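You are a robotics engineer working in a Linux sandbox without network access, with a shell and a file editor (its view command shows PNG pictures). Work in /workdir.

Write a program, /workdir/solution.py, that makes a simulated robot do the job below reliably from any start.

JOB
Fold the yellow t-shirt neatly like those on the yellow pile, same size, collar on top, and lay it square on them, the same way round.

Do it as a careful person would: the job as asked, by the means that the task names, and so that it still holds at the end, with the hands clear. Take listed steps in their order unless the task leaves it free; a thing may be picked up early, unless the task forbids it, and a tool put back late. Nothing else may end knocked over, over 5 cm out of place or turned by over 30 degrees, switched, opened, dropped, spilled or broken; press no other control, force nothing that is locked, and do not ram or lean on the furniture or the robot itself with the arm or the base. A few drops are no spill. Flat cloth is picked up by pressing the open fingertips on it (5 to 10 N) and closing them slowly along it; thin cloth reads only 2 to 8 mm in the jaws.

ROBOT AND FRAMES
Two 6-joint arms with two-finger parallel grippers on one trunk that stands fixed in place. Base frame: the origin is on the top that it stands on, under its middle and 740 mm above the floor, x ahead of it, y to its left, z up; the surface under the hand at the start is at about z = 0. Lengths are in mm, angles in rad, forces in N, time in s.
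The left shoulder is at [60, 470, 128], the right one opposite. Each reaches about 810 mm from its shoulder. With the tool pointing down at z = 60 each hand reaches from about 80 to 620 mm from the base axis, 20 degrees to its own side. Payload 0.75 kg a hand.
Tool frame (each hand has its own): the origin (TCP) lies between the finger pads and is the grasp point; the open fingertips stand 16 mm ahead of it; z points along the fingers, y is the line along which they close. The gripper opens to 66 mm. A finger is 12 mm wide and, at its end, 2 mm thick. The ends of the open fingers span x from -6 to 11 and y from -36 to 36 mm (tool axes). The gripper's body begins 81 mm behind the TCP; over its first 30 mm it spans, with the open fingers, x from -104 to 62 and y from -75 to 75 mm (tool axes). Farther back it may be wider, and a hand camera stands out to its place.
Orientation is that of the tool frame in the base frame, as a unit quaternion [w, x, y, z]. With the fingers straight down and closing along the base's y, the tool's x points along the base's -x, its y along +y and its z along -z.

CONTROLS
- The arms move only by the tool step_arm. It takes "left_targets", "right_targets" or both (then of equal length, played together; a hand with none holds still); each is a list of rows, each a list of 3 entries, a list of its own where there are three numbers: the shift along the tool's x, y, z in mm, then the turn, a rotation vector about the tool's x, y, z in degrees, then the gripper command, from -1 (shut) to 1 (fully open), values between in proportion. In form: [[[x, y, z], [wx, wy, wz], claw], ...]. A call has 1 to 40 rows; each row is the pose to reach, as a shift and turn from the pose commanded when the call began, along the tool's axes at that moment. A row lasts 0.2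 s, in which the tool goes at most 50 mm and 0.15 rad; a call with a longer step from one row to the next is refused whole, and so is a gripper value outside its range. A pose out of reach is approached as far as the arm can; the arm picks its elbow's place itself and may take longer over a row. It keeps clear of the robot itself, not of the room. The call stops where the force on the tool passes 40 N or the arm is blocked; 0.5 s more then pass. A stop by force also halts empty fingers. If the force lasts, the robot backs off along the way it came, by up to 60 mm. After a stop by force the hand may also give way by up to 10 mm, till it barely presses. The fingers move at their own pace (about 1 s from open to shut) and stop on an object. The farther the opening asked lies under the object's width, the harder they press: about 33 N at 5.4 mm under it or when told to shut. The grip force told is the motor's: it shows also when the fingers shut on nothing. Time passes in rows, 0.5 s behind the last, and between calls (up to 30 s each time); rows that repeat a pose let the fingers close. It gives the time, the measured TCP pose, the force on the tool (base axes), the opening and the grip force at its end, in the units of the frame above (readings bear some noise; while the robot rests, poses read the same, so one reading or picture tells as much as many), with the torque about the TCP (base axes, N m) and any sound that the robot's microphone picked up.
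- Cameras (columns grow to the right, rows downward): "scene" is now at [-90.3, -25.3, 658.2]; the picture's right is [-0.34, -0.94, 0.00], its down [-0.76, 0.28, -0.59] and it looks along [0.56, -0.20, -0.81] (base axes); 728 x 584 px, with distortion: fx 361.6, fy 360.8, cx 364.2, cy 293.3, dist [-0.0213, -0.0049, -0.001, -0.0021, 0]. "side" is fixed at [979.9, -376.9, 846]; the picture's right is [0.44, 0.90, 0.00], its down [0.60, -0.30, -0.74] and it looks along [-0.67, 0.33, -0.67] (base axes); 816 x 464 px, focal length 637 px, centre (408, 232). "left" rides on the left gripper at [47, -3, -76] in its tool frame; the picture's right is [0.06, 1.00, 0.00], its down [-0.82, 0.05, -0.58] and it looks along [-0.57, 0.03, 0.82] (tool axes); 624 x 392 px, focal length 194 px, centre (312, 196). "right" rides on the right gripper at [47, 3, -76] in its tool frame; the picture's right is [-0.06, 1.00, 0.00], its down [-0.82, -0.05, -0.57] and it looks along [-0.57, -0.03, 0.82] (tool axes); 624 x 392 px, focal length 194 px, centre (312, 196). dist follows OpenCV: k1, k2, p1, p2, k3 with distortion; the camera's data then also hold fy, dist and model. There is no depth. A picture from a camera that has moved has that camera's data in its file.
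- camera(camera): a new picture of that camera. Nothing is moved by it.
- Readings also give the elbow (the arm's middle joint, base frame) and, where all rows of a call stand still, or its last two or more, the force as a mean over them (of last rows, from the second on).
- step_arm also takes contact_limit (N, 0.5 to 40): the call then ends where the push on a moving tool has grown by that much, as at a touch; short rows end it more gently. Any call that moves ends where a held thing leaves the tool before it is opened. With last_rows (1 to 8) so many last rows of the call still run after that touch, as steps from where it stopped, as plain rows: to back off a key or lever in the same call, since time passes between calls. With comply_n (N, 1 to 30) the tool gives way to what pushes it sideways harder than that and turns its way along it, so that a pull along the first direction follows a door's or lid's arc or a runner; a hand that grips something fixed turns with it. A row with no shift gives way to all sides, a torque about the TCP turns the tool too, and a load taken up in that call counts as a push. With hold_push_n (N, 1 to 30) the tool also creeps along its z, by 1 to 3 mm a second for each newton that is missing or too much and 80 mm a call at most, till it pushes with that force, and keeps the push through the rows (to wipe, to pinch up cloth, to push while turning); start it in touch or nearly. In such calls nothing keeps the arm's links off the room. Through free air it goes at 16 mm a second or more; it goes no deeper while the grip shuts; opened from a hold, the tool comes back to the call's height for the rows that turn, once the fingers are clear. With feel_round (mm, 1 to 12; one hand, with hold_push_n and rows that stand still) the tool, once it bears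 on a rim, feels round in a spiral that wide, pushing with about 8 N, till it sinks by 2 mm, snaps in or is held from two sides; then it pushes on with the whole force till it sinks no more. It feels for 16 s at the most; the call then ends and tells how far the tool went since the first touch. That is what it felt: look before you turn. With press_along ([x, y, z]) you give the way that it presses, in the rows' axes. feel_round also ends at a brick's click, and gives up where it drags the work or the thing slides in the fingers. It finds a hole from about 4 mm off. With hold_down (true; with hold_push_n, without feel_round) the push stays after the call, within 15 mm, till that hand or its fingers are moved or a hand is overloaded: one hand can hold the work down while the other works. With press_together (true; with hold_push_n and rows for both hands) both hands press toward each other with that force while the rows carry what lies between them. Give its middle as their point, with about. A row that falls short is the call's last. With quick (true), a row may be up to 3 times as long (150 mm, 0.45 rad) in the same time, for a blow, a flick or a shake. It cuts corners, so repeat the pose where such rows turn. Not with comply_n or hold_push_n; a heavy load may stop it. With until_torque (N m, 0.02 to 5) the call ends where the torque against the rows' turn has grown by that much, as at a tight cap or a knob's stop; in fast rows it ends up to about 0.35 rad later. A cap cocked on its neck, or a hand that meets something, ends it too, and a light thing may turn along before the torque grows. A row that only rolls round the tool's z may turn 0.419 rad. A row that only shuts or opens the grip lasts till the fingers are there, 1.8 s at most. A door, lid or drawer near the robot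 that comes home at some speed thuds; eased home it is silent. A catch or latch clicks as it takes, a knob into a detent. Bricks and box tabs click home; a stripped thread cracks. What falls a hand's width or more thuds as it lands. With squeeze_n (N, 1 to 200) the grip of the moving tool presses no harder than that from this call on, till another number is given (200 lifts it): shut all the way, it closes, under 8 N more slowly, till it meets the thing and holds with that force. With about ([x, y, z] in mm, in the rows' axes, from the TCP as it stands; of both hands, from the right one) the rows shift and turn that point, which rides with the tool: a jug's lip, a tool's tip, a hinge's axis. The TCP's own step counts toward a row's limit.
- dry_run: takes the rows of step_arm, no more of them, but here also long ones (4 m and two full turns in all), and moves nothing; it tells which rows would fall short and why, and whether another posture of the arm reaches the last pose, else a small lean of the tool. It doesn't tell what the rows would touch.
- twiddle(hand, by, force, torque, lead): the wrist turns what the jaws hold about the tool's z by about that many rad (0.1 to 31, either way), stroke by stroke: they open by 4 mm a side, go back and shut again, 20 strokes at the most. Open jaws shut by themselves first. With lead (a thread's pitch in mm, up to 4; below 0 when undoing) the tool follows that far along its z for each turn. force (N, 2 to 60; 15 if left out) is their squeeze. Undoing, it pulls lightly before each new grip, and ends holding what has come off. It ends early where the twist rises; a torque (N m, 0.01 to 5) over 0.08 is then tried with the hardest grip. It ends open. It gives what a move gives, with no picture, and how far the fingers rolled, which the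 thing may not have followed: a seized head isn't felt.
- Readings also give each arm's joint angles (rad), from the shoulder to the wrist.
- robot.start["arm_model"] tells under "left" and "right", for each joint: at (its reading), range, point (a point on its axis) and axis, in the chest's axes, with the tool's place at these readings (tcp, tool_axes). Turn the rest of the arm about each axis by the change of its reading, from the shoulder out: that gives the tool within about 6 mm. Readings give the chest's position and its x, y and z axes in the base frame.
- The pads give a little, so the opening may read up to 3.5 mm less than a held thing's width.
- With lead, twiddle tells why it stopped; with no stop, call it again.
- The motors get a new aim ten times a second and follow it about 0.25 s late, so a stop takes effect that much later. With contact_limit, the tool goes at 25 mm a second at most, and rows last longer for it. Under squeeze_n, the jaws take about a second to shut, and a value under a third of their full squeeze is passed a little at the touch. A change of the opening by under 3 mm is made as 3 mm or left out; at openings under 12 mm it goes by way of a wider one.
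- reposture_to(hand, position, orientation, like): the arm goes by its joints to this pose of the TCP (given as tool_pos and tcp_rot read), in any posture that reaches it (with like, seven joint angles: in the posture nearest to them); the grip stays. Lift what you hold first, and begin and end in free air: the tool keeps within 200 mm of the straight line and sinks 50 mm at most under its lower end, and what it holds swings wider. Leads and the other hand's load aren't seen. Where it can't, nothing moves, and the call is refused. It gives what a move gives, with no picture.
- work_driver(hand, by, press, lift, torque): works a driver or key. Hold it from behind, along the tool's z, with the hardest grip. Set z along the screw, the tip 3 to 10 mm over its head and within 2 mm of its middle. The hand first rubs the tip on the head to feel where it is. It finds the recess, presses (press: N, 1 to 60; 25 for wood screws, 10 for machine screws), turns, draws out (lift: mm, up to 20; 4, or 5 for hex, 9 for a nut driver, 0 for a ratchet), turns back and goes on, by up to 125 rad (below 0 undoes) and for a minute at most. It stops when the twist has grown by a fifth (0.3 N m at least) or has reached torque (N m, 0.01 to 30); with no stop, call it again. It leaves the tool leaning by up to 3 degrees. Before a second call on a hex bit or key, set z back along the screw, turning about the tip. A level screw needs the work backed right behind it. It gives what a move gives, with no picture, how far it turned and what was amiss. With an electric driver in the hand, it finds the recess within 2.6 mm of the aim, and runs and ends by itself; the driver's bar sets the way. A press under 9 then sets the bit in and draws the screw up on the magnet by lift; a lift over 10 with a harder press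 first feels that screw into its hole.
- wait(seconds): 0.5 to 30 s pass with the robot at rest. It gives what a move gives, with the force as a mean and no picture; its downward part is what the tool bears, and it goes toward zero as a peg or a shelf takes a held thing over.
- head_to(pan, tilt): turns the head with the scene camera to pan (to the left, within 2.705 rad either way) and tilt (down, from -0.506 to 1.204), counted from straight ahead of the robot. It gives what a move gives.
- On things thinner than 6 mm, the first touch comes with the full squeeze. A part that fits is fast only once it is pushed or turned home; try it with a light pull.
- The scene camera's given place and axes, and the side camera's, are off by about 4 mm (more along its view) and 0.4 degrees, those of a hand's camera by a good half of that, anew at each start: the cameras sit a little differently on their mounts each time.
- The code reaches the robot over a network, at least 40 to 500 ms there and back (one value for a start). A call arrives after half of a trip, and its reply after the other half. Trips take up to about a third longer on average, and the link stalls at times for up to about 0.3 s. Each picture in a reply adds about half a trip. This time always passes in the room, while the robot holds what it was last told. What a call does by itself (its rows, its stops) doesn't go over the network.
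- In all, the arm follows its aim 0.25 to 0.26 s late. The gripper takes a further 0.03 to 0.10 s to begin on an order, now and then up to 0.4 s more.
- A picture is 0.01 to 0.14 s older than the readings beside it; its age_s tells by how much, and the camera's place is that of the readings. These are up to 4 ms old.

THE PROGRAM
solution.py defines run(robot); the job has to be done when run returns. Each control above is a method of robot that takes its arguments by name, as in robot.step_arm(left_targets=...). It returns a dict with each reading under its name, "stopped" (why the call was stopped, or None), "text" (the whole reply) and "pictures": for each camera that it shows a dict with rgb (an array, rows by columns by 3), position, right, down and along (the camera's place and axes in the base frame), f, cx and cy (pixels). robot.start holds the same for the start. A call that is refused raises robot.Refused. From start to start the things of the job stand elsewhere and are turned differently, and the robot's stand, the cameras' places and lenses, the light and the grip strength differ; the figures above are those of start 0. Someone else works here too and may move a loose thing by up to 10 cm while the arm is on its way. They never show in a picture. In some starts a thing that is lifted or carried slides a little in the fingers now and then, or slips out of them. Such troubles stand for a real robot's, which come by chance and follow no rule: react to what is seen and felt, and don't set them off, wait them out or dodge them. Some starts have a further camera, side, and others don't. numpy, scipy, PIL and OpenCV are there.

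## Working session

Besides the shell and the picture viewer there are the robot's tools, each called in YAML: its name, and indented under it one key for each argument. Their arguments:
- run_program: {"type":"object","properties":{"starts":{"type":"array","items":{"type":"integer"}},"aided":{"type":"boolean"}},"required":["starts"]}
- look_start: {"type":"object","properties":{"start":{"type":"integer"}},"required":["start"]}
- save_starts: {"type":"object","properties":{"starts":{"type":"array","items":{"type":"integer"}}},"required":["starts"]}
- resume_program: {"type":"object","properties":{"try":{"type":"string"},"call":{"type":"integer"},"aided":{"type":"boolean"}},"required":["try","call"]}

Start 0 reads:
t: 0.0
left_tool_pos: [338.8, 103.7, 236.2]
left_tcp_rot: [-0.004, 0.001, 1.0, 0.006]
left_contact_force: [-0.4, 1.0, 0.1]
left_torque: [-0.07, -0.03, 0.01]
left_opening: 66.0
left_gripper_force: 0.1
left_joint angles: [0.92, 0.386, 0.0, 1.011, 0.0, 1.761, 0.918]
left_elbow: [162.0, 336.1, 383.9]
right_tool_pos: [304.8, -180.7, 272.4]
right_tcp_rot: [-0.003, -0.001, 1.0, -0.004]
right_contact_force: [0.5, 0.4, -0.4]
right_torque: [-0.01, -0.02, 0.03]
right_opening: 66.0
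right_gripper_force: 0.2
right_joint angles: [0.869, 0.087, 0.0, 1.314, 0.0, 1.751, 0.866]
right_elbow: [115.1, -404.8, 422.1]
chest position: [-0.1, 0.1, 128.0]
chest axes: [[1.0, 0.0, 0.0], [0.0, 1.0, 0.0], [0.0, 0.0, 1.0]]
head pan, tilt: [-0.347, 0.937]
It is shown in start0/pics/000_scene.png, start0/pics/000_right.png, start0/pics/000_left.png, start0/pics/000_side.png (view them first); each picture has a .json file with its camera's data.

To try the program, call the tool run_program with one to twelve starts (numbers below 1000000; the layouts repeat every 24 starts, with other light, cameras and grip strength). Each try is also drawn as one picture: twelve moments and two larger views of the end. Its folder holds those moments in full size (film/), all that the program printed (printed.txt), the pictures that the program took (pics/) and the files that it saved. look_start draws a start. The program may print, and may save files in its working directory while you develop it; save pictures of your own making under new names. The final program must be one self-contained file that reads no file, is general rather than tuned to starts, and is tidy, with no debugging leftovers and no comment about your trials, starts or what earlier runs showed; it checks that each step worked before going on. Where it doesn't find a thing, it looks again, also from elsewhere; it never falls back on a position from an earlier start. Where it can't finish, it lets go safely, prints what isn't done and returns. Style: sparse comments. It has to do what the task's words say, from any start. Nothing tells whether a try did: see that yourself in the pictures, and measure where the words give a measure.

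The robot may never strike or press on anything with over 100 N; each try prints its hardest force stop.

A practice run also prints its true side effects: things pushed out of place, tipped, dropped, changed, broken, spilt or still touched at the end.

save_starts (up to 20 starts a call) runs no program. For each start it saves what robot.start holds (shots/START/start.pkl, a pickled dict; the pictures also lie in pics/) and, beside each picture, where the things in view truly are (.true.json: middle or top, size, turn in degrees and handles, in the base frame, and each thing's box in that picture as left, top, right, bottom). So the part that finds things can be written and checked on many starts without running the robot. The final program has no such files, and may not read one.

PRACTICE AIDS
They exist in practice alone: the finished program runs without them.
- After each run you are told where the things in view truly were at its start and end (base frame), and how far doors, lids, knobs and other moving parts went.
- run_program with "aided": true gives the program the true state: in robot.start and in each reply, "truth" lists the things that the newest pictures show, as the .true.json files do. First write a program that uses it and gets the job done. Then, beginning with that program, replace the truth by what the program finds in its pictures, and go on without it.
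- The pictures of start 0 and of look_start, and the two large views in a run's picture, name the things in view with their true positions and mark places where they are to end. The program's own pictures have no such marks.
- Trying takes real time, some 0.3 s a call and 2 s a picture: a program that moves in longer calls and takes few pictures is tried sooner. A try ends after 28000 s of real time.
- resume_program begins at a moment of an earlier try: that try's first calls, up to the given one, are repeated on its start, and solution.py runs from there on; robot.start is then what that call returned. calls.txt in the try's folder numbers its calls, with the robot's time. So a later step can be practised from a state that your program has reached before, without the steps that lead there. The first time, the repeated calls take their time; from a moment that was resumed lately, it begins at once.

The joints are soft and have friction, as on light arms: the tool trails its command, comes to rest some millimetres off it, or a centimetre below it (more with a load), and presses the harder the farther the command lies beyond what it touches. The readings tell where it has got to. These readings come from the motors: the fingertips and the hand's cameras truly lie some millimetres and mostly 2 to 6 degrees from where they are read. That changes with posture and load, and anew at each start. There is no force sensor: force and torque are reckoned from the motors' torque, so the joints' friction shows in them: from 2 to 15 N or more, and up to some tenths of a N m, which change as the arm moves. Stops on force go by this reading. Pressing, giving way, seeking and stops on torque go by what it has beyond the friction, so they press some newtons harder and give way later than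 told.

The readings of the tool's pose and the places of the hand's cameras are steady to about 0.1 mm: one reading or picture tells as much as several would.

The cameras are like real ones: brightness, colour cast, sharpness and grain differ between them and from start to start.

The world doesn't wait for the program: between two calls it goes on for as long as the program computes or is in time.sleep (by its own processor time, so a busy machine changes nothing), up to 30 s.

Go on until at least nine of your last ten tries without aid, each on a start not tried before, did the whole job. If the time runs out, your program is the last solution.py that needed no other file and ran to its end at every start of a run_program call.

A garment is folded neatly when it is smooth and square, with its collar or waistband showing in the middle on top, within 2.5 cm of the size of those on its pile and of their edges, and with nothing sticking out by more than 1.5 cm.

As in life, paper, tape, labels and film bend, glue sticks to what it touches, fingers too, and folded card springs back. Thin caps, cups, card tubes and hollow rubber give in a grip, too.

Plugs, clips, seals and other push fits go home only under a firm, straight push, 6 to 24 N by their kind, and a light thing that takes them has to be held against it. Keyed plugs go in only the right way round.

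```bash
cd /workdir && ls -laR . | head -50 && cat start0/pics/*.json && nproc && free -g && python3 -V
```

```text
.:
total 16
drwxr-xr-x  4 agent agent 4096 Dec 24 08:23 .
drwxr-xr-x 22 root  root  4096 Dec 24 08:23 ..
drwxr-xr-x  2 agent agent 4096 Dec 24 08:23 pics
drwxr-xr-x  3 agent agent 4096 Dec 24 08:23 start0

./pics:
total 8
drwxr-xr-x 2 agent agent 4096 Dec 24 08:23 .
drwxr-xr-x 4 agent agent 4096 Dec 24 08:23 ..

./start0:
total 12
drwxr-xr-x 3 agent agent 4096 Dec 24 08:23 .
drwxr-xr-x 4 agent agent 4096 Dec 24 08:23 ..
drwxr-xr-x 2 agent agent 4096 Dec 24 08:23 pics

./start0/pics:
total 1716
drwxr-xr-x 2 agent agent   4096 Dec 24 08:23 .
drwxr-xr-x 3 agent agent   4096 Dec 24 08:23 ..
-rw-r--r-- 1 agent agent    195 Jan  1  1970 000_left.json
-rw-r--r-- 1 agent agent 316277 Jan  1  1970 000_left.png
-rw-r--r-- 1 agent agent    198 Jan  1  1970 000_right.json
-rw-r--r-- 1 agent agent 240906 Jan  1  1970 000_right.png
-rw-r--r-- 1 agent agent    273 Jan  1  1970 000_scene.json
-rw-r--r-- 1 agent agent 596404 Jan  1  1970 000_scene.png
-rw-r--r-- 1 agent agent    195 Jan  1  1970 000_side.json
-rw-r--r-- 1 agent agent 569959 Jan  1  1970 000_side.png
{"position": [292.2, 100.4, 312.7], "right": [-0.0585, 0.9982, 0.0127], "down": [0.8212, 0.0408, 0.5692], "along": [0.5676, 0.0438, -0.8221], "f": 193.8, "cx": 312.0, "cy": 196.0, "age_s": 0.032}{"position": [258.9, -177.3, 348.7], "right": [0.0586, 0.9982, -0.0086], "down": [0.8207, -0.0433, 0.5697], "along": [0.5684, -0.0405, -0.8218], "f": 193.8, "cx": 312.0, "cy": 196.0, "age_s": 0.021}{"position": [-90.3, -25.3, 658.2], "right": [-0.3412, -0.94, 0.0], "down": [-0.7577, 0.275, -0.5918], "along": [0.5563, -0.2019, -0.8061], "f": 361.6, "cx": 364.2, "cy": 293.3, "fy": 360.8, "dist": [-0.0213, -0.0049, -0.001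, -0.0021, 0], "model": "radial", "age_s": 0.047}{"position": [979.9, -376.9, 846.0], "right": [0.4448, 0.8956, 0.0], "down": [0.5975, -0.2968, -0.7449], "along": [-0.6672, 0.3314, -0.6671], "f": 637.4, "cx": 408.0, "cy": 232.0, "age_s": 0.094}2
               total        used        free      shared  buff/cache   available
Mem:               3           0           3           0           0           3
Swap:              0           0           0
Python 3.13.15
```

View /workdir/start0/pics/000_scene.png

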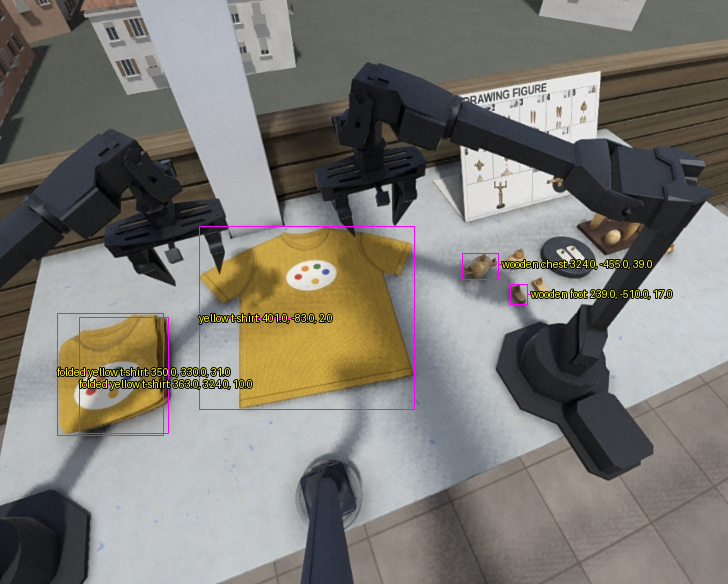

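View /workdir/start0/pics/000_side.png

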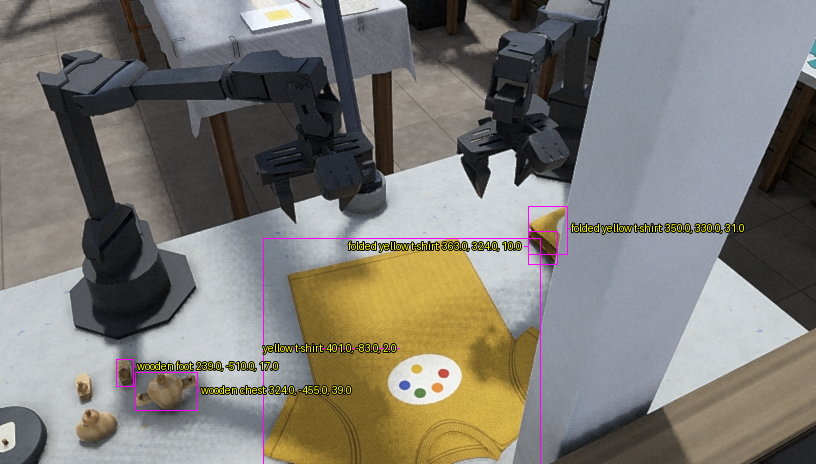

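View /workdir/start0/pics/000_left.png

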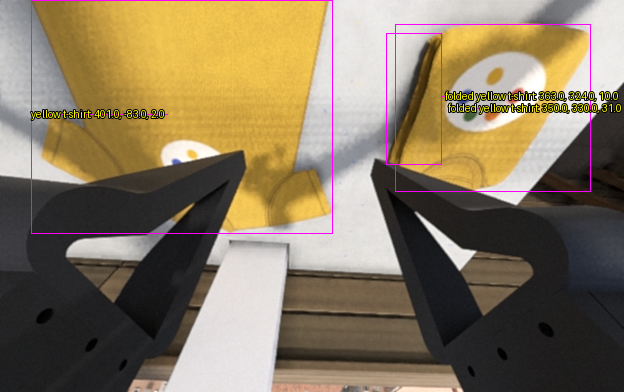

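View /workdir/start0/pics/000_right.png

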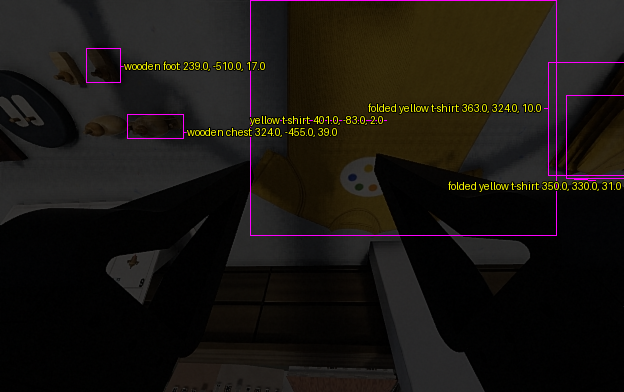

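save_starts:
  starts: [0,1,2,3,4,5,6,7,8,9,10,11]

```text
shots/0: start.pkl, pics/000_scene.true.json, pics/000_right.true.json, pics/000_left.true.json, pics/000_side.true.json
shots/1: start.pkl, pics/000_scene.true.json, pics/000_right.true.json, pics/000_left.true.json, pics/000_side.true.json
shots/2: start.pkl, pics/000_scene.true.json, pics/000_right.true.json, pics/000_left.true.json, pics/000_side.true.json
shots/3: start.pkl, pics/000_scene.true.json, pics/000_right.true.json, pics/000_left.true.json, pics/000_side.true.json
shots/4: start.pkl, pics/000_scene.true.json, pics/000_right.true.json, pics/000_left.true.json, pics/000_side.true.json
shots/5: start.pkl, pics/000_scene.true.json, pics/000_right.true.json, pics/000_left.true.json, pics/000_side.true.json
shots/6: start.pkl, pics/000_scene.true.json, pics/000_right.true.json, pics/000_left.true.json, pics/000_side.true.json
shots/7: start.pkl, pics/000_scene.true.json, pics/000_right.true.json, pics/000_left.true.json, pics/000_side.true.json
shots/8: start.pkl, pics/000_scene.true.json, pics/000_right.true.json, pics/000_left.true.json, pics/000_side.true.json
shots/9: start.pkl, pics/000_scene.true.json, pics/000_right.true.json, pics/000_left.true.json, pics/000_side.true.json
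shots/10: start.pkl, pics/000_scene.true.json, pics/000_right.true.json, pics/000_left.true.json, pics/000_side.true.json
shots/11: start.pkl, pics/000_scene.true.json, pics/000_right.true.json, pics/000_left.true.json, pics/000_side.true.json
```

```bash
cd /workdir && ls shots/0 shots/0/pics && cat shots/0/pics/000_scene.true.json && python3 -c "
import pickle
d=pickle.load(open('shots/0/start.pkl','rb'))
for k,v in d.items():
    if k=='pictures':
        for c,p in v.items(): print(c,{a:(b if a!='rgb' else b.shape) for a,b in p.items()})
    else: print(k,':',v)
"; pip list 2>/dev/null; which gcc g++ cc clang
```

```text
shots/0:
pics
start.pkl

shots/0/pics:
000_left.json
000_left.png
000_left.true.json
000_right.json
000_right.png
000_right.true.json
000_scene.json
000_scene.png
000_scene.true.json
000_side.json
000_side.png
000_side.true.json
{"time_s": 0.0, "things": [{"name": "yellow t-shirt", "centre": [401.0, -83.0, 2.0], "corners": [[197.0, 116.0, 2.0], [147.0, -213.0, 2.0], [477.0, -350.0, 3.0], [552.0, 149.0, 3.0]], "top_z": 8.0, "own_corners": [[197.0, 116.0, 2.0], [147.0, -213.0, 2.0], [477.0, -350.0, 3.0], [552.0, 149.0, 3.0]], "lies_open": 1.0, "neck": [602.0, -113.0, 2.0], "box": [199, 226, 414, 409]}, {"name": "folded yellow t-shirt", "centre": [350.0, 330.0, 31.0], "size": [189.0, 229.0, 21.0], "yaw": -87.0, "tilt": 0, "foot_top_z": [21.0, 42.0], "box": [57, 313, 163, 435]}, {"name": "folded yellow t-shirt", "centre": [363.0, 324.0, 10.0], "size": [189.0, 229.0, 21.0], "yaw": -89.0, "tilt": 0, "foot_top_z": [-2.0, 22.0], "box": [79, 317, 168, 433]}, {"name": "wooden chest", "centre": [324.0, -455.0, 39.0], "size": [88.0, 33.0, 78.0], "yaw": -90.0, "tilt": 0, "foot_top_z": [0.0, 78.0], "box": [462, 253, 498, 279]}, {"name": "wooden foot", "centre":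 [239.0, -510.0, 17.0], "size": [21.0, 42.0, 34.0], "yaw": -90.0, "tilt": 0, "foot_top_z": [0.0, 34.0], "box": [510, 284, 527, 304]}]}stopped : None
text : t: 0.0
left_tool_pos: [338.8, 103.7, 236.2]
left_tcp_rot: [-0.004, 0.001, 1.0, 0.006]
left_contact_force: [-0.4, 1.0, 0.1]
left_torque: [-0.07, -0.03, 0.01]
left_opening: 66.0
left_gripper_force: 0.1
left_joint angles: [0.92, 0.386, 0.0, 1.011, 0.0, 1.761, 0.918]
left_elbow: [162.0, 336.1, 383.9]
right_tool_pos: [304.8, -180.7, 272.4]
right_tcp_rot: [-0.003, -0.001, 1.0, -0.004]
right_contact_force: [0.5, 0.4, -0.4]
right_torque: [-0.01, -0.02, 0.03]
right_opening: 66.0
right_gripper_force: 0.2
right_joint angles: [0.869, 0.087, 0.0, 1.314, 0.0, 1.751, 0.866]
right_elbow: [115.1, -404.8, 422.1]
chest position: [-0.1, 0.1, 128.0]
chest axes: [[1.0, 0.0, 0.0], [0.0, 1.0, 0.0], [0.0, 0.0, 1.0]]
head pan, tilt: [-0.347, 0.937]
t : 0.0
left_tool_pos : [338.8, 103.7, 236.2]
left_tcp_rot : [-0.004, 0.001, 1.0, 0.006]
left_contact_force : [-0.4, 1.0, 0.1]
left_torque : [-0.07, -0.03, 0.01]
left_opening : 66.0
left_gripper_force : 0.1
left_joint angles : [0.92, 0.386, 0.0, 1.011, 0.0, 1.761, 0.918]
left_elbow : [162.0, 336.1, 383.9]
right_tool_pos : [304.8, -180.7, 272.4]
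right_tcp_rot : [-0.003, -0.001, 1.0, -0.004]
right_contact_force : [0.5, 0.4, -0.4]
right_torque : [-0.01, -0.02, 0.03]
right_opening : 66.0
right_gripper_force : 0.2
right_joint angles : [0.869, 0.087, 0.0, 1.314, 0.0, 1.751, 0.866]
right_elbow : [115.1, -404.8, 422.1]
chest position : [-0.1, 0.1, 128.0]
chest axes : [[1.0, 0.0, 0.0], [0.0, 1.0, 0.0], [0.0, 0.0, 1.0]]
head pan, tilt : [-0.347, 0.937]
scene {'position': array([-90.3, -25.3, 658.2]), 'right': array([-0.3412, -0.94  ,  0.    ]), 'down': array([-0.7577,  0.275 , -0.5918]), 'along': array([ 0.5563, -0.2019, -0.8061]), 'f': 361.6, 'cx': 364.2, 'cy': 293.3, 'fy': 360.8, 'dist': array([-0.0213, -0.0049, -0.001 , -0.0021,  0.    ]), 'model': 'radial', 'age_s': 0.047, 'rgb': (584, 728, 3)}
right {'position': array([ 258.9, -177.3,  348.7]), 'right': array([ 0.0586,  0.9982, -0.0086]), 'down': array([ 0.8207, -0.0433,  0.5697]), 'along': array([ 0.5684, -0.0405, -0.8218]), 'f': 193.8, 'cx': 312.0, 'cy': 196.0, 'age_s': 0.021, 'rgb': (392, 624, 3)}
left {'position': array([292.2, 100.4, 312.7]), 'right': array([-0.0585,  0.9982,  0.0127]), 'down': array([0.8212, 0.0408, 0.5692]), 'along': array([ 0.5676,  0.0438, -0.8221]), 'f': 193.8, 'cx': 312.0, 'cy': 196.0, 'age_s': 0.032, 'rgb': (392, 624, 3)}
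side {'position': array([ 979.9, -376.9,  846. ]), 'right': array([0.4448, 0.8956, 0.    ]), 'down': array([ 0.5975, -0.2968, -0.7449]), 'along': array([-0.6672,  0.3314, -0.6671]), 'f': 637.4, 'cx': 408.0, 'cy': 232.0, 'age_s': 0.094, 'rgb': (464, 816, 3)}
arm_model : {'left': {'at': [0.92014, 0.38537, 0.0, 1.00985, 0.0, 1.76104, 0.91804], 'range': [[-3.05433, 3.05433], [-1.81514, 1.22173], [0.0, 0.0], [0.03491, 3.10669], [-3.05433, 3.05433], [-1.8326, 2.19911], [-3.05433, 3.05433]], 'point': [[60.0, 470.0, -48.0], [60.0, 470.0, 0.0], [60.0, 470.0, 0.0], [161.7, 336.4, 255.7], [281.0, 179.7, 290.6], [340.6, 101.3, 308.1], [339.7, 102.5, 203.3]], 'axis': [[0.0, 0.0, -1.0], [0.7957, 0.6057, 0.0], [0.0, 0.0, 0.0], [0.7957, 0.6057, 0.0], [-0.5964, 0.7835, -0.1747], [0.7957, 0.6057, 0.0], [0.0088, -0.0117, 0.9999]], 'slides': [False, False, False, False, False, False, False], 'tcp': [338.9, 103.7, 108.3], 'tool_axes': [[-1.0, 0.0013, 0.0081], [0.0014, 0.9999, 0.0117], [-0.008, 0.0117, -0.9999]]}, 'right': {'at': [0.8683, 0.08709, 0.0, 1.31493, 0.0007, 1.75144, 0.86656], 'range': [[-3.05433, 3.05433], [-1.81514, 1.22173], [0.0, 0.0], [0.03491, 3.10669], [-3.05433, 3.05433], [-1.8326, 2.19911], [-3.05433, 3.05433]], 'point': [[60.0, -470.0, -48.0], [60.0, -470.0, 0.0], [60.0, -470.0, 0.0], [115.2, -404.8, 293.7], [242.5, -254.3, 327.4], [306.2, -179.1, 344.2], [305.4, -180.0, 239.4]], 'axis': [[0.0, 0.0, 1.0], [-0.7633, 0.6461, 0.0], [0.0, 0.0, 0.0], [-0.7633, 0.6461, 0.0], [0.6369, 0.7524, 0.1681], [-0.7634, 0.646, 0.0007], [-0.0081, -0.0085, -0.9999]], 'slides': [False, False, False, False, False, False, False], 'tcp': [304.7, -180.8, 144.4], 'tool_axes': [[-1.0, -0.0011, 0.0073], [-0.0012, 1.0, -0.0085], [-0.0073, -0.0085, -0.9999]]}}which: no gcc in (/usr/local/sbin:/usr/local/bin:/usr/sbin:/usr/bin:/sbin:/bin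)
which: no g++ in (/usr/local/sbin:/usr/local/bin:/usr/sbin:/usr/bin:/sbin:/bin)
which: no cc in (/usr/local/sbin:/usr/local/bin:/usr/sbin:/usr/bin:/sbin:/bin)
which: no clang in (/usr/local/sbin:/usr/local/bin:/usr/sbin:/usr/bin:/sbin:/bin)
```

```bash
cd /workdir && mkdir -p tmp && python3 -c "
import pickle,json,numpy as np
from PIL import Image
for g in range(2):
    ims=[]
    for s in range(g*6,g*6+6):
        d=pickle.load(open(f'shots/{s}/start.pkl','rb'))
        im=d['pictures']['scene']['rgb']; print(s,im.shape,list(d['pictures']),d['pictures']['scene']['position'])
        ims.append(np.array(Image.fromarray(im).resize((728,584))))
        for t in json.load(open(f'shots/{s}/pics/000_scene.true.json')): print('   ',t)
    Image.fromarray(np.vstack([np.hstack(ims[:3]),np.hstack(ims[3:])])).save(f'tmp/g{g}.png')
"
```

```text
0 (584, 728, 3) ['scene', 'right', 'left', 'side'] [-90.3 -25.3 658.2]
    time_s
    things
1 (584, 728, 3) ['scene', 'right', 'left', 'side'] [-81.5  -2.9 664.4]
    time_s
    things
2 (584, 728, 3) ['scene', 'right', 'left', 'side'] [-87.7 -32.2 665.3]
    time_s
    things
3 (584, 728, 3) ['scene', 'right', 'left', 'side'] [-93.6 -10.8 650.5]
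    time_s
    things
4 (584, 728, 3) ['scene', 'right', 'left', 'side'] [-81.1  -7.3 665.3]
    time_s
    things
5 (584, 728, 3) ['scene', 'right', 'left', 'side'] [-86.5  -8.4 658.1]
    time_s
    things
6 (584, 728, 3) ['scene', 'right', 'left', 'side'] [-81.7  -3.5 664. ]
    time_s
    things
7 (584, 728, 3) ['scene', 'right', 'left', 'side'] [-90.8 -18.8 655.4]
    time_s
    things
8 (584, 728, 3) ['scene', 'right', 'left', 'side'] [-91.7 -23.5 655.8]
    time_s
    things
9 (584, 728, 3) ['scene', 'right', 'left', 'side'] [-88.8  18.9 657.7]
    time_s
    things
10 (584, 728, 3) ['scene', 'right', 'left', 'side'] [-88.2  19.9 658.8]
    time_s
    things
11 (584, 728, 3) ['scene', 'right', 'left', 'side'] [-93.6  10.3 650.4]
    time_s
    things
```

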